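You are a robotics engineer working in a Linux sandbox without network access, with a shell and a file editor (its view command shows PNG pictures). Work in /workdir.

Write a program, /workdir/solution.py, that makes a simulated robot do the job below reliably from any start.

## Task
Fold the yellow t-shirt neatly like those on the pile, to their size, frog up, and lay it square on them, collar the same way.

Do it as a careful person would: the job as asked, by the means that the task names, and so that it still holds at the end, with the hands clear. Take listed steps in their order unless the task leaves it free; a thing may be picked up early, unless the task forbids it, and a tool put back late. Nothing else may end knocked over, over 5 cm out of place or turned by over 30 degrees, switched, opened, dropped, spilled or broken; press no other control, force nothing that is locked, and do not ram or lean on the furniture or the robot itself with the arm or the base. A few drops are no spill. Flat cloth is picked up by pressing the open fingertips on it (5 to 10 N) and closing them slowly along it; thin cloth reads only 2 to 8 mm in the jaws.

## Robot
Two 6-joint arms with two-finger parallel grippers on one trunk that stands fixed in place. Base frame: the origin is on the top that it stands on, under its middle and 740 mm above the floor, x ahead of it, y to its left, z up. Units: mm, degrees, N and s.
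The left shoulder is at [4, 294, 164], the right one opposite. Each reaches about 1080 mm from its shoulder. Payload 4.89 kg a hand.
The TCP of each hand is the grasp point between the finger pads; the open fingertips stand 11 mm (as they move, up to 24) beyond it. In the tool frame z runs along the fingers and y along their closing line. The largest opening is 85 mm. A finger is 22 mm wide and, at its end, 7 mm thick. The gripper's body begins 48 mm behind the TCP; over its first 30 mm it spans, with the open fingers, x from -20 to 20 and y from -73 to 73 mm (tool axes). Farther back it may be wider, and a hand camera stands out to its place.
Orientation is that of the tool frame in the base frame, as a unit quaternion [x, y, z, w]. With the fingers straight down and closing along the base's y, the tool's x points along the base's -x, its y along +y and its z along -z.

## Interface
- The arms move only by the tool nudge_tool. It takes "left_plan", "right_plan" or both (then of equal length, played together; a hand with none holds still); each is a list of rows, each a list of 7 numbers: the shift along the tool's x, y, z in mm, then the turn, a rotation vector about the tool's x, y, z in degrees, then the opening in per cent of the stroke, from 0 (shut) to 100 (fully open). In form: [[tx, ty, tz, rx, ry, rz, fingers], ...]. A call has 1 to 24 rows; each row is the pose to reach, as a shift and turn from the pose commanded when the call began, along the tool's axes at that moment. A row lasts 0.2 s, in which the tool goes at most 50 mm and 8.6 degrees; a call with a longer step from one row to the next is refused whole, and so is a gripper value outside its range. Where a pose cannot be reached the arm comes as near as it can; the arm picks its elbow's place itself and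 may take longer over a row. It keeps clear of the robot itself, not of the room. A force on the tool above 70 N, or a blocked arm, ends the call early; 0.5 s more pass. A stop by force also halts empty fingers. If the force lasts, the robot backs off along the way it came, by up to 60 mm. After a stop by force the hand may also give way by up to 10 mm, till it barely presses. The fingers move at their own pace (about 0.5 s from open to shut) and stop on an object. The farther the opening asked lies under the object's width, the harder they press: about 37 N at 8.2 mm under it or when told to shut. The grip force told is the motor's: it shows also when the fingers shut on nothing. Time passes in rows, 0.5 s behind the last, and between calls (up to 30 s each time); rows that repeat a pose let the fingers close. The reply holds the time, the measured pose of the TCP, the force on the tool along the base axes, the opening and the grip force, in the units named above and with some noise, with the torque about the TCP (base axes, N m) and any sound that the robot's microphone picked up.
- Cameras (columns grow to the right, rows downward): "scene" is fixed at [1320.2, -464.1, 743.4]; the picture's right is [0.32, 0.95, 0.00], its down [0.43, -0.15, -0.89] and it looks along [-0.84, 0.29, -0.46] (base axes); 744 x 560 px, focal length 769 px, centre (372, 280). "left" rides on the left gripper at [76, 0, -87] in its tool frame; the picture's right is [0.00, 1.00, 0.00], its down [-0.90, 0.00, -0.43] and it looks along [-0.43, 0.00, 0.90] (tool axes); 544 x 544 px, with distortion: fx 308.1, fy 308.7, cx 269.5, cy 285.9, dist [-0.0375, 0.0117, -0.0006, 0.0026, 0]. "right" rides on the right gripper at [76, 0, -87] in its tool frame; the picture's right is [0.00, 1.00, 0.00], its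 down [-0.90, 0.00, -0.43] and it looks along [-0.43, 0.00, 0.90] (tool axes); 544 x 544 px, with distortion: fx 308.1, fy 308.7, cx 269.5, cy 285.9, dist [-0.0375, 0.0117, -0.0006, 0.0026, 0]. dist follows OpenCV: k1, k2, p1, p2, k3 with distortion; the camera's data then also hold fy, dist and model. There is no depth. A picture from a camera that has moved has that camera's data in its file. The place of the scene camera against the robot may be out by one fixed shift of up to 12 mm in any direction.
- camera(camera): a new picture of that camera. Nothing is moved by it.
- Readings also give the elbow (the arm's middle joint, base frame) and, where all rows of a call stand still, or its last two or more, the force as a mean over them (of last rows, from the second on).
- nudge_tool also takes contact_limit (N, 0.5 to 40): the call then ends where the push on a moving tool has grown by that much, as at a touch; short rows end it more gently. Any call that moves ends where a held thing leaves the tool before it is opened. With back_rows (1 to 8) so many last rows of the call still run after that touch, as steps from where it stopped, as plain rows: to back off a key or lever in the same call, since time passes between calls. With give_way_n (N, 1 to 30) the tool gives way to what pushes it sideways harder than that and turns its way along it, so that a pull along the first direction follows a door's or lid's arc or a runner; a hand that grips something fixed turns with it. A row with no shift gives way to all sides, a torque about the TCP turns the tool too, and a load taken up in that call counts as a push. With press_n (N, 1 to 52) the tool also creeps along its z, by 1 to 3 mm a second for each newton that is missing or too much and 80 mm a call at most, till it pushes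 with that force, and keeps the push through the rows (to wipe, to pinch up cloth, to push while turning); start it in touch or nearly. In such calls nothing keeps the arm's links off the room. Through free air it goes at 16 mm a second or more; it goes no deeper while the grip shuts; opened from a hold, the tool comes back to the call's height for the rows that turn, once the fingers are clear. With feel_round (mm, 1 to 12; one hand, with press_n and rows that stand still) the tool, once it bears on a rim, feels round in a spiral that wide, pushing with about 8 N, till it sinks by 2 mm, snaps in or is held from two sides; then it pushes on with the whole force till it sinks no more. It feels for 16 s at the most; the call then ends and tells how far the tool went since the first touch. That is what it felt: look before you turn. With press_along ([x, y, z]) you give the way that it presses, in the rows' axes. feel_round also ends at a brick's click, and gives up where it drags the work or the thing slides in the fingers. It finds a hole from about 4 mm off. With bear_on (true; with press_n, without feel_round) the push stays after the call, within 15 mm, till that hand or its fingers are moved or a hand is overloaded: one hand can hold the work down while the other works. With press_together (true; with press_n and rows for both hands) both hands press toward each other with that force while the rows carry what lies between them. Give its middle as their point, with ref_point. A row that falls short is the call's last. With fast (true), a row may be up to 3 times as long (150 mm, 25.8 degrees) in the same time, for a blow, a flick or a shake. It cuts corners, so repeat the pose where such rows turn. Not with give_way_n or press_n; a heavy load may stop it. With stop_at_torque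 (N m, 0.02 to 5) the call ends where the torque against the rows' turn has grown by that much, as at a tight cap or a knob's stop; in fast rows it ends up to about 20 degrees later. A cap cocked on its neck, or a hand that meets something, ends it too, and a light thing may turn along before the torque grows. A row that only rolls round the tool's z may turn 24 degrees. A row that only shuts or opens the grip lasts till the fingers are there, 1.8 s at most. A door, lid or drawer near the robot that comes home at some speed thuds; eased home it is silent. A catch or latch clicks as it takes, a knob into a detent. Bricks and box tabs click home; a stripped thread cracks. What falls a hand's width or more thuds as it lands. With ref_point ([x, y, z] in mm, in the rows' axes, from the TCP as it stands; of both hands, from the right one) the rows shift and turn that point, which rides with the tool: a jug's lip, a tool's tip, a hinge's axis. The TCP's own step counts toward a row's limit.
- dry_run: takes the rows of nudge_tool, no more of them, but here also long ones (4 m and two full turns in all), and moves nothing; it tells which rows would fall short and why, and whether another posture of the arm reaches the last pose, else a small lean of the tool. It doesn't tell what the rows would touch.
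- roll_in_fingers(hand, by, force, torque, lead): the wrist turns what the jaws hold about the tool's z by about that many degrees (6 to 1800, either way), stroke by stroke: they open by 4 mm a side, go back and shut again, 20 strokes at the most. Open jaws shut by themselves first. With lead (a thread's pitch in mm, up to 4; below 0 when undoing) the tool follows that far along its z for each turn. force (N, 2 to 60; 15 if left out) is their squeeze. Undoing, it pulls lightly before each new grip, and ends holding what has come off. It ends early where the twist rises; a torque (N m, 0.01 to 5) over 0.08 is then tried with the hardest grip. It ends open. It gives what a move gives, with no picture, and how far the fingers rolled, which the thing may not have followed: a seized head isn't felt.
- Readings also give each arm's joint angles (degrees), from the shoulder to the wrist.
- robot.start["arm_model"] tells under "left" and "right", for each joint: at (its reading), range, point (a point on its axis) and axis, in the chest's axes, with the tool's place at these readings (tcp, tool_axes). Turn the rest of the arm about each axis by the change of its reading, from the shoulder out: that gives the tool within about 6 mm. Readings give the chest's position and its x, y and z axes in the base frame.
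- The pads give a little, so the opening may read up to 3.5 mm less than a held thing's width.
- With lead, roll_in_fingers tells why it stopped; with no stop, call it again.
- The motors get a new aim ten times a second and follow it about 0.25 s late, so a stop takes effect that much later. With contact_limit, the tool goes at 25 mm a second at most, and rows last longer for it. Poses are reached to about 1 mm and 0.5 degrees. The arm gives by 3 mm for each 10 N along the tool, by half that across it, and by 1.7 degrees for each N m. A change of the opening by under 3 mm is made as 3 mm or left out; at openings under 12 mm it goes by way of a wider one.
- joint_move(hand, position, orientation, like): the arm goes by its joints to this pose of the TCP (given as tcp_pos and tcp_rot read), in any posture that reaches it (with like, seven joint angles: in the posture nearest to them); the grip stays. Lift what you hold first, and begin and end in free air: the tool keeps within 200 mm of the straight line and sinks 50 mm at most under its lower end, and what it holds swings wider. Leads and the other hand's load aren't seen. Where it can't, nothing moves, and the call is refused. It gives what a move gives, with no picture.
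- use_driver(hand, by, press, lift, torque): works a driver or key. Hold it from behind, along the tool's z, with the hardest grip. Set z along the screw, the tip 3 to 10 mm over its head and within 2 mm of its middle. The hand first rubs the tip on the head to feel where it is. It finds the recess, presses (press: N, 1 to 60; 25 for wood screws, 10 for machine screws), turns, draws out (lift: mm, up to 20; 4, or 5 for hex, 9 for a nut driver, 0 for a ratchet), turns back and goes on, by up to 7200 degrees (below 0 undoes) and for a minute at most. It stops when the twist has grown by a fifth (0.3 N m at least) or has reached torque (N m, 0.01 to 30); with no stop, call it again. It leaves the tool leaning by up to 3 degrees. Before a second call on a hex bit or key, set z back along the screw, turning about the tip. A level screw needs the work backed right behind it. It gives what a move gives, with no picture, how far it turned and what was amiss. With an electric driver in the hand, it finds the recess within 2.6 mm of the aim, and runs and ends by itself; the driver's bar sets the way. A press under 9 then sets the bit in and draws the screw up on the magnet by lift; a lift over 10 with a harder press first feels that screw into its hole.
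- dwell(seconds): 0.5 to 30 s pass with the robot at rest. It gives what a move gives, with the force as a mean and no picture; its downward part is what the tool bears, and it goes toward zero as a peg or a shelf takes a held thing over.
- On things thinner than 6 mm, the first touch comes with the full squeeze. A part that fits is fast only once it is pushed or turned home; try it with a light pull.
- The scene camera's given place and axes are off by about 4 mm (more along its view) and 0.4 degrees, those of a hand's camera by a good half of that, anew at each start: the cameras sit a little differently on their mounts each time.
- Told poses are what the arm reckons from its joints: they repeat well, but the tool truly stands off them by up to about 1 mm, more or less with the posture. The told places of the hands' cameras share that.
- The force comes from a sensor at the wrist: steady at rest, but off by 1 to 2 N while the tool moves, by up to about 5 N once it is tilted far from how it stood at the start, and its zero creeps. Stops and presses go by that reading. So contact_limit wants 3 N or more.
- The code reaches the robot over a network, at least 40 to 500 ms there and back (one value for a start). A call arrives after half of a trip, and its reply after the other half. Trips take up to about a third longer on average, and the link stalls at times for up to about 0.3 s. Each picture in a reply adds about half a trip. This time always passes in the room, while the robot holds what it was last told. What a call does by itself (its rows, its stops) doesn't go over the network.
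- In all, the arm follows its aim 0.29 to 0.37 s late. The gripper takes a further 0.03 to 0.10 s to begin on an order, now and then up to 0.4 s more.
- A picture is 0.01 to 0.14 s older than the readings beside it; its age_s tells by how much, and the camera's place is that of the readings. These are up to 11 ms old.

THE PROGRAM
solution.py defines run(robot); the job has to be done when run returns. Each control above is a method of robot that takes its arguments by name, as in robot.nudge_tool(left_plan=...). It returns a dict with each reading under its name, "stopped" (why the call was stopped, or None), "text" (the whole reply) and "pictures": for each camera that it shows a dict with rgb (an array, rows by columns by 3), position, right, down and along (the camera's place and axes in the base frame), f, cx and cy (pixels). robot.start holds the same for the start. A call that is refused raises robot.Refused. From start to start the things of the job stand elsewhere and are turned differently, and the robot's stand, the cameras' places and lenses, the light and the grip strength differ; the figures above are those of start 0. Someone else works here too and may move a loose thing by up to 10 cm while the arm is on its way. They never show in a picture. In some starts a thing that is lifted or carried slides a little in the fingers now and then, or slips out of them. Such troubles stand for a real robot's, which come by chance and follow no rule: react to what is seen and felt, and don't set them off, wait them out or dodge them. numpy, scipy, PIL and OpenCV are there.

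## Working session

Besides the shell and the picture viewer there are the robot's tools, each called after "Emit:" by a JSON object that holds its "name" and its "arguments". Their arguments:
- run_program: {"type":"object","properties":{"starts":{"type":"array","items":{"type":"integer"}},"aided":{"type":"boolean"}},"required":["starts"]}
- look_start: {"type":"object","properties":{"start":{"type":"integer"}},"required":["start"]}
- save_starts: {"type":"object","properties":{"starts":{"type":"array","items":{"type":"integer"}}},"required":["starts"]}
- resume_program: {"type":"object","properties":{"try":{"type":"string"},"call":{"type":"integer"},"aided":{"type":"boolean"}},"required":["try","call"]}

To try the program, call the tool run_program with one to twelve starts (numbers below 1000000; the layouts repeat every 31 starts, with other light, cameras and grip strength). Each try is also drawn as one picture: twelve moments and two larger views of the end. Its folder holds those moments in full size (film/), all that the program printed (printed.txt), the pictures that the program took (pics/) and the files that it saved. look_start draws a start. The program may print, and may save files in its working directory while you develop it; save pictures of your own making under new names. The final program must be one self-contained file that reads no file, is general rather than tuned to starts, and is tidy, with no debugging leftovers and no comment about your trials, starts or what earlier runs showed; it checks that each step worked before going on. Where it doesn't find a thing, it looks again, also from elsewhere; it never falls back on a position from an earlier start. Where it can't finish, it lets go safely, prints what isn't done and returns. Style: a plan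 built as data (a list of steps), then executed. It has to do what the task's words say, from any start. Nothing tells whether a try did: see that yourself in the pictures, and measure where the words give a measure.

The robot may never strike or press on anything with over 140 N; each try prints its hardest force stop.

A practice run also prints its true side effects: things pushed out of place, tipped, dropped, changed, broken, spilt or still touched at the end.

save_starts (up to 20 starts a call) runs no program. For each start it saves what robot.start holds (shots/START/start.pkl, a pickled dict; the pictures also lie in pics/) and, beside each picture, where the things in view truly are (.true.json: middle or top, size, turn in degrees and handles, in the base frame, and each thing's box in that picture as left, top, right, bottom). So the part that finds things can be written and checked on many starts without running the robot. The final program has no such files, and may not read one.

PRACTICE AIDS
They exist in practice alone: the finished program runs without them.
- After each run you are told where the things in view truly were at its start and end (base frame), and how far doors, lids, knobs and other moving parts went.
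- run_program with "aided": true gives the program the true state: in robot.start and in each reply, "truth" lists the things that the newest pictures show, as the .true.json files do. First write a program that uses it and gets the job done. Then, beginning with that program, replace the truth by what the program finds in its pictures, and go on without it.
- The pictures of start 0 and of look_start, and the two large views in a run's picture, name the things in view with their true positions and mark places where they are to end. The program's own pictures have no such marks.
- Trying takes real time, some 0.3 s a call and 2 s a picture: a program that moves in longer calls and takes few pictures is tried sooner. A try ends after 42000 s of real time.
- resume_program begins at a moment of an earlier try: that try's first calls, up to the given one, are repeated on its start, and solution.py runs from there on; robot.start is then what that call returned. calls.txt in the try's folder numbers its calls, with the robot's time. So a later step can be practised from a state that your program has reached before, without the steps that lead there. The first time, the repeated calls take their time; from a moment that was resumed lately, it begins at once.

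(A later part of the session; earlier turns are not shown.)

```bash
cd /workdir && ls && ls dev && wc -l dev/*.py && cat mk.sh && cat dev/core.py
```

```text
dev
mk.sh
montage.py
pics
runs
shots
solution.py
start0
view
body.py
core.py
devwrap.py
e1.py
e2.py
e3.py
fake.py
handle.py
job.py
job8.py
keys.py
kin.py
ld.py
lib0.py
main.py
onpile.py
plan.py
r1.py
r2.py
r3.py
rx.py
seq.py
show.py
smoke.py
t.py
vis0.py
vision.py
why.py
zoom.py
   21 dev/body.py
  326 dev/core.py
   27 dev/devwrap.py
   15 dev/e1.py
   32 dev/e2.py
   42 dev/e3.py
   35 dev/fake.py
  108 dev/handle.py
  362 dev/job.py
  275 dev/job8.py
    1 dev/keys.py
   19 dev/kin.py
    9 dev/ld.py
   65 dev/lib0.py
    7 dev/main.py
   19 dev/onpile.py
   63 dev/plan.py
   33 dev/r1.py
   29 dev/r2.py
    7 dev/r3.py
   33 dev/rx.py
   44 dev/seq.py
   21 dev/show.py
   13 dev/smoke.py
   53 dev/t.py
   15 dev/vis0.py
  234 dev/vision.py
   12 dev/why.py
    9 dev/zoom.py
 1929 total
#!/bin/bash
cd /workdir/dev; cat "$@" > ../solution.py
import itertools
from dataclasses import dataclass, replace
from functools import partial
from typing import Callable

import cv2
import numpy as np
from scipy import ndimage, optimize
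from scipy.spatial.transform import Rotation

HANDS = ("left", "right")
SIDE = {"left": 1.0, "right": -1.0}
DOWN = np.diag([-1.0, 1.0, -1.0])
UP = np.array([0.0, 0.0, 1.0])
TIP = 24.0            # shut fingertips beyond the TCP
STROKE = 85.0
FINGER = 7.0          # a fingertip's thickness
OPENING = 32.0        # a pinch starts from this opening
WALL = 550.0          # the hands stay over their own table, and so do the elbows where a wall stands
ROW_MM, ROW_DEG, CALL_ROWS = 48.0, 8.0, 24


class Setback(Exception):
    """A move did not go as planned."""


# ---------------------------------------------------------------- geometry

def unit(v):
    v = np.asarray(v, float)
    return v / max(np.linalg.norm(v), 1e-9)


def heading(v):
    return float(np.degrees(np.arctan2(v[1], v[0])))


def direction(angle):
    return np.array([np.cos(np.radians(angle)), np.sin(np.radians(angle))])


def across(v):
    return np.array([-v[1], v[0]])


def wrap(angle, period=360.0):
    return (angle + period / 2) % period - period / 2


def at(xy, z):
    return np.array([xy[0], xy[1], z], float)


def tool_axes(yaw, lean):
    """Tool frames for a yaw and for leans (degrees that the wrist leans along x and y)."""
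    lean = np.atleast_2d(lean)
    tilt = Rotation.from_rotvec(np.c_[-lean[:, 1], lean[:, 0], np.zeros(len(lean))], degrees=True)
    return (tilt * Rotation.from_euler("z", yaw, degrees=True)).as_matrix() @ DOWN


def tcp_offset(axes, opening):
    """From the place between the fingertips, at the height of their lowest corner, to the TCP."""
    dip = 11 * np.abs(axes[..., 2, 0]) + (opening / 2 + FINGER) * np.abs(axes[..., 2, 1])
    return np.multiply.outer(dip, UP) - TIP * axes[..., 2]


def yaw_and_lean(axes):
    back = -axes[:, 2]
    lean = unit(back[:2]) * np.degrees(np.arccos(np.clip(back[2], -1, 1)))
    level = DOWN @ tool_axes(0.0, lean)[0].T @ axes
    return heading(-level[:2, 0]), lean


# ---------------------------------------------------------------- arm model

TOOL_BALLS = np.array([[0, 0, -185, 48], [0, 0, -130, 46], [0, 0, -75, 40], [0, 42, -50, 24],
                       [0, -42, -50, 24], [82, 0, -110, 34], [-38, 0, -85, 28], [0, 0, -260, 55]], float)
RADII = np.r_[80, 66, 56, 56, 56, 64, 64, 45, 45, 58, 55, 55, TOOL_BALLS[:, 3], 14, 14]
ELBOW, WRIST, HAND = 6, 9, 12
MAST = np.array([[25, 0, 65, 55]] + [[-0.24 * z + 12, 0, z, 24] for z in range(130, 900, 50)], float)


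def gaps(a, radii_a, b, radii_b):
    """Least gap between two sets of balls, for each pose of the first."""
    apart = np.linalg.norm(a[:, :, None] - b, axis=-1)
    return (apart - radii_a[:, None] - radii_b).min(axis=(1, 2))


def arm_balls(hand, tip, axes, opening, elbow_room):
    """Balls that cover the arm in these tool poses, and its room (mm) to each of its limits."""
    s = SIDE[hand]
    base = np.array([60.0, 420.0 * s, 164.0])
    z = axes[:, :, 2]
    tcp = tip - TIP * z
    hub = tcp - 242 * z - base
    radius = np.hypot(hub[:, 0], hub[:, 1])
    turn = np.arctan2(hub[:, 1], hub[:, 0]) + s * np.arcsin(134 / np.maximum(radius, 135))
    out = np.c_[np.cos(turn), np.sin(turn), np.zeros(len(turn))]
    inward = -s * np.cross(UP, out)
    link = -s * np.cross(z, inward)
    link /= np.linalg.norm(link, axis=1, keepdims=True)
    wrist = hub - 100 * link
    far, high = (wrist * out).sum(1), wrist[:, 2]
    span = np.hypot(far, high)
    bend = np.arccos(np.clip((span ** 2 - 425 ** 2 - 392 ** 2) / (2 * 425 * 392), -1, 1))
    rise = np.arctan2(far, high) - np.arctan2(392 * np.sin(bend), 425 + 392 * np.cos(bend))
    roll = np.degrees(np.arctan2((np.cross(link, -axes[:, :, 0]) * z).sum(1), -(link * axes[:, :, 0]).sum(1)))
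    upper = 425 * (np.sin(rise)[:, None] * out + np.cos(rise)[:, None] * UP)
    elbow = upper + 7 * inward
    knuckle = wrist - 127 * inward
    links = [0 * upper - 100 * UP] + [138 * inward + upper * t for t in np.linspace(0, 1, 5)]
    links += [elbow + (knuckle - elbow) * t for t in np.linspace(0, 1, 4)] + [wrist, hub]
    tool = np.r_[TOOL_BALLS[:, :3], [[0, sign * (opening / 2 + FINGER), 0] for sign in (1, -1)]]
    balls = np.concatenate([np.stack(links, 1) + base, tcp[:, None] + tool @ axes.transpose(0, 2, 1)], 1)
    wide = np.abs(balls[:, :, 1])
    room = np.stack([
        805 - span, span - 168, radius - 190, 3 * (168 - np.abs(roll)),
        elbow_room - 72 - wide[:, [ELBOW, WRIST]].max(1),
        (WALL - wide[:, WRIST + 1:] - RADII[WRIST + 1:]).min(1),
        (balls[:, WRIST:-2, 2] - RADII[WRIST:-2]).min(1) + 10,
        gaps(balls[:, 1:], RADII[1:], MAST[:, :3], MAST[:, 3]) - 10,
        gaps(balls[:, HAND:], RADII[HAND:], balls[:, None, :6], RADII[:6]) - 5], 1)
    return balls, room


def crowding(room, comfort=12.0):
    return (np.maximum(comfort - room, 0) ** 2).sum(-1)


# ---------------------------------------------------------------- motion

@dataclass
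class Way:
    """A waypoint of one hand: fingertip place, yaw, opening (mm), lean, and how far the lean may differ."""
    tip: np.ndarray
    yaw: float
    opening: float
    lean: tuple = (0.0, 0.0)
    slack: float = 60.0
    level: bool = False       # keep both fingertips at one height
    speed: float = ROW_MM

    def vector(self):
        return np.r_[self.tip, self.yaw, self.opening, self.lean]

    def leans(self):
        if self.level:
            return self.lean + np.arange(-(self.slack // 5), self.slack // 5 + 1)[:, None] * 5 * direction(self.yaw)
        steps = np.arange(-(self.slack // 9), self.slack // 9 + 1) * 9
        grid = np.stack(np.meshgrid(steps, steps), -1).reshape(-1, 2)
        grid = self.lean + grid[np.hypot(*grid.T) <= self.slack]
        return grid[np.hypot(*grid.T) <= max(55, np.hypot(*self.lean) + 1)]


def refine(paths, fineness=1):
    """Cuts the hands' paths into short parts; returns the nodes and where the given waypoints lie among them."""
    nodes = {hand: [path[0]] for hand, path in paths.items()}
    marks = [0]
    for k in range(1, len(paths["left"])):
        steps = [np.abs(path[k].vector() - path[k - 1].vector()) for path in paths.values()]
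        parts = fineness * (1 + int(max(max(np.linalg.norm(step[:3]) / 90, step[3] / 28) for step in steps)))
        for hand, path in paths.items():
            a, b = path[k - 1], path[k]
            for t in np.arange(1, parts) / parts:
                v = a.vector() + t * (b.vector() - a.vector())
                free = 60.0 if v[2] > 110 and max(a.slack, b.slack) > 0 else max(a.slack, b.slack)
                nodes[hand].append(Way(v[:3], v[3], v[4], v[5:], free, speed=b.speed))
            nodes[hand].append(b)
        marks.append(marks[-1] + parts)
    return nodes, marks


def gap_between(balls, others):
    return gaps(balls[:, 1:], RADII[1:], others[..., 1:, :], RADII[1:]) - 22


def room_along(poses, elbow_room):
    """For each of a run of poses of both hands, the arms' room to each of their limits."""
    (left, left_room), (right, right_room) = (
        arm_balls(hand, poses[hand][:, :3], np.concatenate([tool_axes(v[3], v[5:]) for v in poses[hand]]),
                  poses[hand][-1, 4], elbow_room[hand]) for hand in HANDS)
    return np.c_[left_room, right_room, gap_between(left, right[:, None])]


def choose_leans(nodes, elbow_room, largest_step=180.0):
    """Leans the tools along their paths so that both arms keep clear; returns the poses and how awkward they are."""
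    options = {}
    for hand, ways in nodes.items():
        options[hand] = []
        for way in ways:
            leans = way.leans()
            balls, room = arm_balls(hand, way.tip, tool_axes(way.yaw, leans), way.opening, elbow_room[hand])
            options[hand].append((leans, balls, crowding(room) + 0.05 * ((leans - way.lean) ** 2).sum(1)))
    chosen, costs = {}, {}
    for hand, other in (HANDS, HANDS[::-1]) * 2:
        total, links = np.zeros(1), []
        for k, (leans, balls, cost) in enumerate(options[hand]):
            if other in chosen:
                cost = cost + crowding(gap_between(balls, options[other][k][1][chosen[other][k]])[:, None])
            change = np.linalg.norm(options[hand][max(k - 1, 0)][0][:, None] - leans, axis=-1)
            step = total[:, None] + 0.1 * change ** 2 + 100 * np.maximum(change - largest_step, 0) ** 2
            links.append(step.argmin(0))
            total = step.min(0) + cost
        picks, costs[hand] = [int(total.argmin())], total.min()
        for link in links[:0:-1]:
            picks.append(int(link[picks[-1]]))
        chosen[hand] = picks[::-1]
    poses = {hand: np.array([replace(way, lean=option[0][i]).vector()
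                             for way, option, i in zip(nodes[hand], options[hand], chosen[hand])]) for hand in HANDS}
    return poses, sum(costs.values())


class Arms:
    """Moves both hands through waypoints given in the base frame."""

    def __init__(self, robot):
        self.robot = robot
        self.reading = robot.start
        self.elbow_room = dict.fromkeys(HANDS, WALL)
        self.pose = {}
        for hand in HANDS:
            self.pose[hand] = Way(np.zeros(3), 0.0, 0.0 if self.reading[hand + "_finger_force"] > 5 else self.width(hand))
            self.follow(hand, True)

    def width(self, hand):
        return float(self.reading[hand + "_gripper_width"])

    def force(self, hand):
        return np.array(self.reading[hand + "_force"])

    def holds(self, hand):
        return self.width(hand) > 0.8

    def follow(self, hand, turned):
        """Brings the commanded pose, which the rows count from, in line with the reading."""
        way = self.pose[hand]
        axes = Rotation.from_quat(self.reading[hand + "_tcp_rot"]).as_matrix()
        yaw, lean = yaw_and_lean(axes)
        if turned or max(abs(wrap(yaw - way.yaw)), *np.abs(lean - way.lean)) > 2:
            way = replace(way, yaw=way.yaw + wrap(yaw - way.yaw), lean=lean)
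        axes = tool_axes(way.yaw, way.lean)[0]
        push = -self.force(hand) @ axes[:, 2]
        tcp = np.array(self.reading[hand + "_tcp_pos"]) + axes[:, 2] * (0.3 * push if push > 3 else 0)
        self.pose[hand] = replace(way, tip=tcp - tcp_offset(axes, way.opening))

    def here(self, hand):
        return replace(self.pose[hand], slack=0.0, level=False, speed=ROW_MM)

    def plan(self, paths, upto=None, fineness=1):
        """Rows (pose vectors) for each hand up to a waypoint, the arms' least room, and how awkward the paths are."""
        count = len(next(iter(paths.values())))
        full = {hand: [self.here(hand)] + list(paths.get(hand, [self.here(hand)] * count)) for hand in HANDS}
        nodes, marks = refine(full, fineness)
        poses, cost = choose_leans(nodes, self.elbow_room, 180.0 if fineness == 1 else 14.0)
        effort = np.zeros(marks[-1])
        for hand in paths:
            change = np.diff(poses[hand], axis=0)
            turn = np.linalg.norm(change[:, [3, 5, 6]], axis=1)
            shift = np.linalg.norm(change[:, :3], axis=1) + 0.8 * np.hypot(*change[:, 5:].T)
            effort = np.maximum.reduce([effort, turn / (ROW_DEG - 0.5), np.abs(change[:, 4]) / 40,
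                                        shift / [way.speed for way in nodes[hand][1:]]])
        clock = np.r_[0, np.cumsum(effort + 1e-3)]
        times = np.concatenate([[0]] + [np.linspace(clock[a], clock[b], int(clock[b] - clock[a]) + 2)[1:]
                                        for a, b in zip(marks, marks[1:][:upto])])
        rows = {hand: np.stack([np.interp(times, clock, column) for column in poses[hand].T], 1) for hand in HANDS}
        room = room_along(rows, self.elbow_room)
        # a tight start does not count as long as it gets no tighter
        room = np.where(room > room[0] - 3, np.maximum(room, 5), room).min()
        plan = {hand: rows[hand][1:] for hand in paths}, room, cost / fineness + 10 * len(times) + 10 * min(room, 0) ** 2
        if room < -6 and fineness == 1:
            return max(plan, self.plan(paths, upto, 3), key=lambda option: option[1])
        return plan

    def send(self, rows, **options):
        """Plays rows; returns why they were stopped, if they were."""
        count = len(next(iter(rows.values())))
        for part in np.array_split(np.arange(count), -(-count // CALL_ROWS)):
            plans = {}
            for hand, poses in rows.items():
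                way, poses = self.pose[hand], poses[part]
                start = tool_axes(way.yaw, way.lean)[0]
                axes = np.concatenate([tool_axes(v[3], v[5:]) for v in poses])
                shifts = (poses[:, :3] + tcp_offset(axes, poses[:, 4]) - way.tip - tcp_offset(start, way.opening)) @ start
                turns = Rotation.from_matrix(start.T @ axes).as_rotvec(degrees=True)
                plans[hand + "_plan"] = np.c_[shifts, turns, np.clip(poses[:, 4] / STROKE * 100, 0, 100)].tolist()
            try:
                self.reading = self.robot.nudge_tool(**plans, **options)
                stopped = self.reading["stopped"]
            except self.robot.Refused as refusal:
                self.reading = self.robot.dwell(seconds=0.5)
                stopped = str(refusal)
            for hand, poses in rows.items():
                v = poses[part[-1]]
                shut = stopped and self.pose[hand].opening == 0 and self.width(hand) < 15
                self.pose[hand] = Way(v[:3], v[3], 0.0 if shut else v[4], v[5:])
                self.follow(hand, bool(stopped))
                if not stopped and not options and np.linalg.norm(self.pose[hand].tip - v[:3]) > 14:
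                    stopped = "the %s hand fell short" % hand
            if stopped:
                return stopped
        return None

    def play(self, plan, **options):
        rows, room, _ = plan
        if room < -15:
            raise Setback("the arms have no room for a move")
        stopped = self.send(rows, **options)
        if stopped and not ("contact_limit" in options and "as was asked" in stopped):
            raise Setback(stopped)

    def move(self, paths, upto=None, **options):
        self.play(self.plan(paths, upto), **options)

    def travel(self, paths):
        """Takes the empty hands to their paths and along them, one after the other where that gives more room."""
        plans = [self.plan(paths)]
        if plans[0][1] < 5:
            for first, second in (HANDS, HANDS[::-1]):
                waiting = replace(self.here(second), slack=45.0 if self.pose[second].tip[2] > 60 else 0.0)
                plans.append(self.plan({first: paths[first][:1] + paths[first], second: [waiting] + paths[second]}))
            home = {hand: [Way(np.array([430.0, 290 * SIDE[hand], 300.0]), 0.0, self.pose[hand].opening)] for hand in HANDS}
            plans.append(self.plan({hand: home[hand] + paths[hand] for hand in HANDS}))
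        self.play(min(plans, key=lambda plan: plan[2]))

    def picture(self, camera):
        return self.robot.camera(camera=camera)["pictures"][camera]
```

```bash
cd /workdir && cat dev/vision.py
```

```text
# ---------------------------------------------------------------- vision

SHIRT_LENGTH, SHIRT_WIDTH = 428.0, 302.0
FOLDED_LENGTH, FOLDED_WIDTH = 214.0, 182.0
FROG_BELOW_MIDDLE, FROG_SLANT = 46.0, 1.5
PILE_HEIGHT = 42.0
# half the outline of the spread shirt, up from the hem and out from the middle
SHIRT = np.array([[0, 151], [110, 151], [232, 152], [225, 180], [303, 243], [380, 132], [428, 52]], float)
PX = 2.0
ORIGIN = np.array([-20.0, -540.0])
GRID = ORIGIN + PX * np.stack(np.meshgrid(np.arange(410), np.arange(540), indexing="ij"), -1)


def sample(image, points, outside=0.0):
    return ndimage.map_coordinates(image.astype(float), np.moveaxis((points - ORIGIN) / PX, -1, 0),
                                   order=1, cval=outside)


def paint(polygon):
    mask = np.zeros(GRID.shape[:2], np.uint8)
    cv2.fillPoly(mask, [np.round((polygon - ORIGIN) / PX)[:, ::-1].astype(np.int32)], 1)
    return mask > 0


def grow(mask, mm):
    return cv2.distanceTransform((~mask).astype(np.uint8), cv2.DIST_L2, 5) <= mm / PX


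def pieces(mask, least):
    """The connected parts of a mask that cover at least so many square millimetres, largest first."""
    labels, _ = ndimage.label(mask)
    areas = np.bincount(labels.ravel())[1:] * PX ** 2
    return [labels == i + 1 for i in np.argsort(-areas) if areas[i] >= least]


class TopView:
    """A hand camera's picture laid out on a level plane, with the colours taken relative to the table's."""

    def __init__(self, picture, height):
        self.picture, self.eye, self.height = picture, np.array(picture["position"], float), height
        rgb, self.seen = self.pixels(GRID)
        middle = rgb[self.seen & (np.abs(GRID[..., 0] - 330) < 200) & (np.abs(GRID[..., 1]) < 480)]
        blueness = middle[:, 2] / middle.sum(1)
        self.colour = rgb / np.median(middle[blueness > np.percentile(blueness, 85) - 0.04], axis=0)
        red, green, blue = cv2.GaussianBlur(self.colour, (0, 0), 0.7).transpose(2, 0, 1)
        yellow = (blue < 0.7 * green) & (green > 0.76 * red) & (green - blue > 0.14)
        self.frog = self.seen & (green > 1.2 * red) & (green > 1.25 * blue) & (green > 0.3)
        self.water = self.seen & (green > 1.25 * red) & (blue > 1.2 * red) & (green > 0.4) & grow(yellow, 25)
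        cloth = self.seen & (yellow | self.frog | self.water | grow(self.frog, 30) & (green > 1.2 * red)) & (GRID[..., 0] > 10) & (np.abs(GRID[..., 1]) < 530)
        self.cloth = ndimage.binary_fill_holes(ndimage.binary_closing(ndimage.binary_opening(cloth), iterations=2))

    def pixels(self, points):
        """The colours at a grid of places on the plane, and which of them the picture shows."""
        camera = self.picture
        rays = np.dstack([points, np.full(points.shape[:2], self.height)]) - self.eye
        depth = np.maximum(rays @ camera["along"], 1.0)
        u, v = rays @ camera["right"] / depth, rays @ camera["down"] / depth
        k1, k2, p1, p2, k3 = camera.get("dist", np.zeros(5))
        r = np.minimum(u * u + v * v, 2)
        gain = 1 + r * (k1 + r * (k2 + r * k3))
        column = camera["f"] * (u * gain + 2 * p1 * u * v + p2 * (r + 2 * u * u)) + camera["cx"]
        row = camera.get("fy", camera["f"]) * (v * gain + p1 * (r + 2 * v * v) + 2 * p2 * u * v) + camera["cy"]
        image = np.asarray(camera["rgb"], np.float32)
        fingers = (v > 0.55) | (v > 0.125) & (np.abs(u) > 0.3) & (np.abs(u) < 0.3 + 1.6 * v)
        seen = (r < 2) & (row > 1) & (column > 1) & (column < image.shape[1] - 2) & ~fingers
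        return cv2.remap(image, column.astype(np.float32), row.astype(np.float32), cv2.INTER_LINEAR) + 1, seen

    def shifted(self, points, height):
        """Where points that stand at another height show in this view."""
        return self.eye[:2] + (points - self.eye[:2]) * (self.eye[2] - self.height) / (self.eye[2] - height)

    def shows_all_of(self, mask):
        return bool(self.seen[grow(mask, 5)].all())

    def add(self, other):
        """Fills in from another view what this one does not show."""
        for name in ("cloth", "frog", "water", "seen"):
            setattr(self, name, getattr(self, name) | getattr(other, name) & ~ndimage.binary_erosion(self.seen, iterations=3))

    def far_edge(self):
        """How far ahead the bare table reaches."""
        bare = self.seen & ~grow(self.cloth, 25) & (np.abs(GRID[..., 1]) < 440)
        shade = np.log(cv2.GaussianBlur(self.colour, (0, 0), 1.0) + 0.02)
        step = np.abs(shade[6:] - shade[:-6]).max(-1) > 0.13
        both = bare[6:] & bare[:-6]
        edge = ((step & both).sum(1) > 0.75 * both.sum(1)) & (both.sum(1) > 25) & (GRID[3:-3, 0, 0] > 420)
        return float(GRID[3:-3, 0, 0][edge][0]) + 5 if edge.any() else float(GRID[bare][:, 0].max())


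@dataclass
class Box:
    """A rectangle: its middle, the heading of its collar end, and its size along and across that."""
    middle: np.ndarray
    angle: float
    length: float
    width: float

    def point(self, along, aside=0.0):
        axis = direction(self.angle)
        return self.middle + np.multiply.outer(along, axis) + np.multiply.outer(aside, across(axis))

    def local(self, points):
        axis = direction(self.angle)
        return (points - self.middle) @ np.stack([axis, across(axis)], 1)

    def corners(self, margin=0.0):
        return self.point(np.array([1, 1, -1, -1]) * (self.length / 2 + margin),
                          np.array([1, -1, -1, 1]) * (self.width / 2 + margin))

    def distance(self, points):
        over = np.abs(self.local(points)) - [self.length / 2, self.width / 2]
        return np.linalg.norm(np.maximum(over, 0), axis=-1) + np.minimum(over.max(-1), 0)


def outline(mask):
    contours, _ = cv2.findContours(mask.astype(np.uint8), cv2.RETR_EXTERNAL, cv2.CHAIN_APPROX_NONE)
    return ORIGIN + PX * max(contours, key=len)[:, 0, ::-1]


def depth_map(mask):
    """How far each place lies inside a mask (mm; below zero outside)."""
    return PX * (ndimage.distance_transform_edt(mask) - ndimage.distance_transform_edt(~mask))


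def find_prints(view):
    """For each whole frog on its water, the folded shirt that it would belong to, and how much of its rim shows there."""
    found = []
    for frog in pieces(ndimage.binary_opening(view.frog, iterations=2), 3500):
        waters = [water for water in pieces(view.water & grow(frog, 26), 600) if (water & grow(frog, 6)).any()]
        if waters and view.shows_all_of(frog | waters[0]):
            middle = GRID[frog].mean(0)
            angle = heading(middle - GRID[waters[0]].mean(0)) - FROG_SLANT
            box = Box(middle + FROG_BELOW_MIDDLE * direction(angle), angle, FOLDED_LENGTH, FOLDED_WIDTH)
            corners = box.corners()
            rim = corners + np.linspace(0, 1, 12)[:, None, None] * (np.roll(corners, 1, 0) - corners)
            found.append((box, (np.abs(sample(depth_map(view.cloth), rim)) < 12).mean()))
    return found


def find_pile(picture):
    prints = [entry for entry in find_prints(TopView(picture, PILE_HEIGHT)) if entry[1] > 0.5]
    return max(prints, key=lambda entry: entry[1])[0] if prints else None


def footing(inside, spots, closing):
    """How far inside the cloth both open fingers stand."""
    half = (OPENING + FINGER) / 2 * direction(closing).T
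    return np.minimum(sample(inside, spots + half), sample(inside, spots - half))


def tip_grip(mask, tip):
    """The spot nearest to a tip of the cloth where both fingers find cloth, and the heading of their closing line."""
    points = GRID[mask]
    pointing = heading(tip - points[np.linalg.norm(points - tip, axis=1) < 60].mean(0))
    depth, shift, turn = (part.ravel() for part in np.meshgrid(np.arange(16, 60, 2), np.arange(-12, 13, 2), [90, 65, 115, 0]))
    spots = tip - np.outer(depth, direction(pointing)) + np.outer(shift, direction(pointing + 90))
    lacking = np.maximum(4.5 - footing(depth_map(mask), spots, pointing + turn), 0)
    best = (np.hypot(depth, shift) + np.abs(turn - 90) / 8 + 10 * lacking).argmin()
    return spots[best], pointing + turn[best]


def first_footing(mask, outside, inward, least):
    """The first place on the way in from outside that lies at least so far inside the cloth."""
    places = outside + np.outer(np.arange(0, 200), inward)
    return places[np.minimum(sample(depth_map(mask), places), least).argmax()]


def stitching(view, edge):
    """How clearly a dark line runs along a piece of the outline, a hem's width inside it."""
    dips = []
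    for part in np.array_split(edge[8:-8], 7):
        along = np.linalg.svd(part - part.mean(0))[2][0]
        along *= np.sign(along @ (part[-1] - part[0]))
        strip = part.mean(0) + np.arange(-18, 19)[:, None, None] * along + np.arange(0, 24)[:, None] * across(along)
        shade = np.log(view.pixels(strip)[0][..., :2].mean(axis=(0, 2)))
        dips.append((np.minimum(shade[:-8], shade[8:]) - shade[4:-4])[4:].max())
    return float(np.median(dips))


def find_hem(view, mask):
    """The two ends of a straight, stitched edge of a hem's length; the cloth lies to the left of their line."""
    rim = outline(mask)
    count = len(rim)
    back, ahead = (np.roll(rim, k, 0) - rim for k in (10, -10))
    bend = wrap(np.degrees(np.arctan2(ahead[:, 1], ahead[:, 0]) - np.arctan2(-back[:, 1], -back[:, 0])))
    corners = np.flatnonzero((bend > 40) & (bend + np.arange(count) * 1e-6 == ndimage.maximum_filter1d(
        bend + np.arange(count) * 1e-6, 21, mode="wrap")))
    found = []
    for i, j in itertools.permutations(corners, 2):
        edge, chord = np.roll(rim, -i, 0)[:(j - i) % count + 1], rim[j] - rim[i]
        if 255 < np.linalg.norm(chord) < 330 and np.abs((edge - rim[i]) @ across(unit(chord))).max() < 22:
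            found.append((stitching(view, edge), rim[i], rim[j]))
    found = sorted((entry for entry in found if entry[0] > 0.04), key=lambda entry: -entry[0])
    return found[0][1:] if found else None


def farthest_pair(mask):
    rim = outline(mask)
    i, j = np.unravel_index(np.linalg.norm(rim[:, None] - rim, axis=-1).argmax(), (len(rim), len(rim)))
    return rim[i], rim[j]


def shirt_points(body, points):
    """Places on a shirt's body, given as in SHIRT."""
    return body.point(*((points / [SHIRT_LENGTH, SHIRT_WIDTH] - [0.5, 0]) * [body.length, body.width]).T)


def find_body(mask):
    """The shirt's body where its hem and both sides show, and how far its shoulders are off their places."""
    rim, inside = outline(mask), depth_map(mask)
    steps = np.linspace(0, 1, 12)[:, None]
    lines = [a + steps * np.subtract(b, a) for a, b in (((0, 10), (0, 120)), ((30, 151), (190, 151)), ((385, 124), (422, 62)))]
    hem, sides, shoulders = (np.r_[line, line * [1, -1]] for line in lines)

    def misfit(numbers, points):
        return sample(inside, shirt_points(Box(numbers[:2], *numbers[2:]), points), -30)

    guesses = []
    for angle in range(0, 360, 4):
        a, b = (rim[(rim @ direction(angle + turn)).argmax()] for turn in (135, -135))
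        width, axis = np.linalg.norm(a - b), across(unit(b - a))
        if 230 < width < 330:
            guesses.append(np.r_[(a + b + axis * SHIRT_LENGTH) / 2, heading(axis), SHIRT_LENGTH, max(width, 280)])
    if not guesses:
        return None, np.inf
    probes = np.r_[hem, sides, shoulders]
    guess = min(guesses, key=lambda numbers: np.minimum(np.abs(misfit(numbers, probes)), 25).mean())
    fit = optimize.least_squares(lambda numbers: np.r_[misfit(numbers, probes), (numbers[3] - SHIRT_LENGTH) / 4],
                                 guess, loss="soft_l1", f_scale=3.0, max_nfev=40).x
    if np.abs(misfit(fit, np.r_[hem, sides])).mean() > 7 or fit[3] < 270 or not 265 < fit[4] < 335:
        return None, np.inf
    return Box(fit[:2], *fit[2:]), np.abs(misfit(fit, shoulders)).reshape(2, -1).mean(1).max()
```

```bash
cd /workdir && cat dev/handle.py
```

```text
# ---------------------------------------------------------------- handling cloth

PRESS = 7.0
RELEASE_LEAN = 58.0       # the hand leans this far to lay a turned-over edge down flat


@dataclass
class Grip:
    """One hand's part in a carry: where it pinches, the heading of its closing line, and where it goes from there.

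    The yaws of the route count from the yaw of the pinch."""
    spot: np.ndarray
    closing: float
    route: list = ()
    top: float = 7.0
    opening: float = OPENING
    lean: tuple = (0.0, 0.0)

    def path(self, yaw):
        """Two waypoints down to the cloth, then the route."""
        down = [Way(at(self.spot, self.top + rise), yaw, self.opening, self.lean, 45.0, self.opening > 0) for rise in (60, 0)]
        return down + [replace(way, yaw=way.yaw + yaw) for way in self.route]


def edge_grip(mask, outside, inward, least=4.5, tilt=5.0, opening=OPENING, top=5.0):
    """A grip across the edge that is met on the way in from outside, and the place of the cloth under its inner finger."""
    outer = first_footing(mask, outside, inward, least)
    inner = outer + inward * (opening + FINGER)
    return Grip((outer + inner) / 2, heading(inward), (), top, opening, -tilt * inward), inner


def assign(grips, idle, hands, elbow_room):
    """Picks the hands and yaws that suit these grips best; returns the arms' room, those hands and the paths of both."""
    options = []
    for order in itertools.permutations(hands, len(grips)):
        for yaws in itertools.product(*([wrap(grip.closing - 90), wrap(grip.closing + 90)] for grip in grips)):
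            paths = {hand: grip.path(yaw) for hand, grip, yaw in zip(order, grips, yaws)}
            count = len(paths[order[0]])
            paths = {hand: paths.get(hand, [idle[hand]] * count) for hand in HANDS}
            poses, cost = choose_leans(refine(paths)[0], elbow_room)
            options.append((cost + 0.5 * max(np.abs(yaws)), poses, order, paths))
    _, poses, order, paths = min(options, key=lambda option: option[0])
    return room_along(poses, elbow_room).min(), order, paths


def span_between(grips):
    """The length of cloth that is left between two pinches."""
    line = grips[0].spot - grips[1].spot
    return np.linalg.norm(line) - sum(grip.opening / 4 * abs(direction(grip.closing) @ unit(line)) for grip in grips)


def together(grips, route):
    """Two grips that keep the cloth between them taut while their middle follows a route."""
    angle, span = heading(grips[0].spot - grips[1].spot), span_between(grips)
    return [replace(grip, route=[replace(way, tip=way.tip + at(direction(angle + way.yaw), 0) * sign * span / 2) for way in route])
            for grip, sign in zip(grips, (1, -1))]


def hoisting(start, end, height, turn):
    """The route that lifts cloth at one place and hangs it up, turned, over another."""
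    return [Way(at(start, 110), 0.0, 0.0)] + [
        Way(at(start + share * (end - start), 110 + (height - 110) * min(1.6 * share, 1)), share * turn, 0.0)
        for share in (0.3, 0.65, 1.0)]


def releasing(end, rest, travel, turn, lean):
    """The route that puts a pinch down at this height, opens it and draws the fingers out along the way it travelled."""
    away = end + travel * (10 + 0.35 * lean)
    return [Way(at(end, rest), turn, 0.0, travel * lean), Way(at(end, rest), turn, 26.0, travel * lean),
            Way(at(away, rest + 20), turn, 26.0, travel * lean), Way(at(away, rest + 75), turn, 26.0)]


def laying(start, end, travel, length, turn, drag, lean=0.0):
    """The route that hangs cloth of this length up, lays it down so that it trails behind a place, and lets go."""
    first = end - travel * (length + drag)
    return hoisting(start, first, length + 25, turn) + [
        Way(at(first + travel * 45, length - 20), turn, 0.0),
        Way(at(end - travel * 55, 40), turn, 0.0, travel * lean)] + releasing(end, 5.0, travel, turn, lean)


def folding(grip, end, rest):
    """The route that folds a pinched spot over to a place and lets it go at this height."""
    radius, inward = np.linalg.norm(end - grip.spot) / 2, unit(end - grip.spot)
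    route = [Way(at(grip.spot + inward * radius * far, radius * high + rest * far / 2 + 4), 0.0, 0.0,
                 inward * RELEASE_LEAN * part + np.multiply(grip.lean, 1 - part))
             for far, high, part in ((0.3, 0.7, 0.25), (1.0, 0.85, 0.6), (1.7, 0.5, 0.9))]
    return route + releasing(end, rest, inward, 0.0, RELEASE_LEAN)


def turning_over(start, inward, length, foot, travel):
    """The route that hangs a folded shirt up by its open end, stands its fold on the pile and lays it down from there."""
    turn = wrap(heading(travel) - heading(inward))
    lifted, end = start + inward * length * 0.8, foot + travel * length
    lean, hung = RELEASE_LEAN * travel, length + PILE_HEIGHT
    route = [Way(at(start + inward * 15, 45), 0.0, 0.0, speed=25),
             Way(at(start + inward * 55, length * 0.75), 0.0, 0.0, speed=30),
             Way(at(lifted, hung + 35), 0.0, 0.0, speed=30),
             Way(at((lifted + foot) / 2, hung + 45), turn / 2, 0.0, speed=32),
             Way(at(foot - travel * 10, hung + 35), turn, 0.0, speed=22),
             Way(at(foot, hung + 2), turn, 0.0, speed=15)]
    route += [Way(at(foot + travel * length * far, PILE_HEIGHT + 12 * far + length * high), turn, 0.0, lean * part, 120, speed=25)
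              for far, high, part in ((0.35, 0.8, 0.4), (0.75, 0.42, 0.8))]
    return route + [Way(at(end, PILE_HEIGHT + 6), turn, 0.0, lean, 120, speed=20),
                    Way(at(end, PILE_HEIGHT + 5), turn, 30.0, lean, 120),
                    Way(at(end + travel * 50, PILE_HEIGHT + 12), turn, 30.0, lean, 120, speed=25),
                    Way(at(end + travel * 30, PILE_HEIGHT + 80), turn, 30.0)]
```

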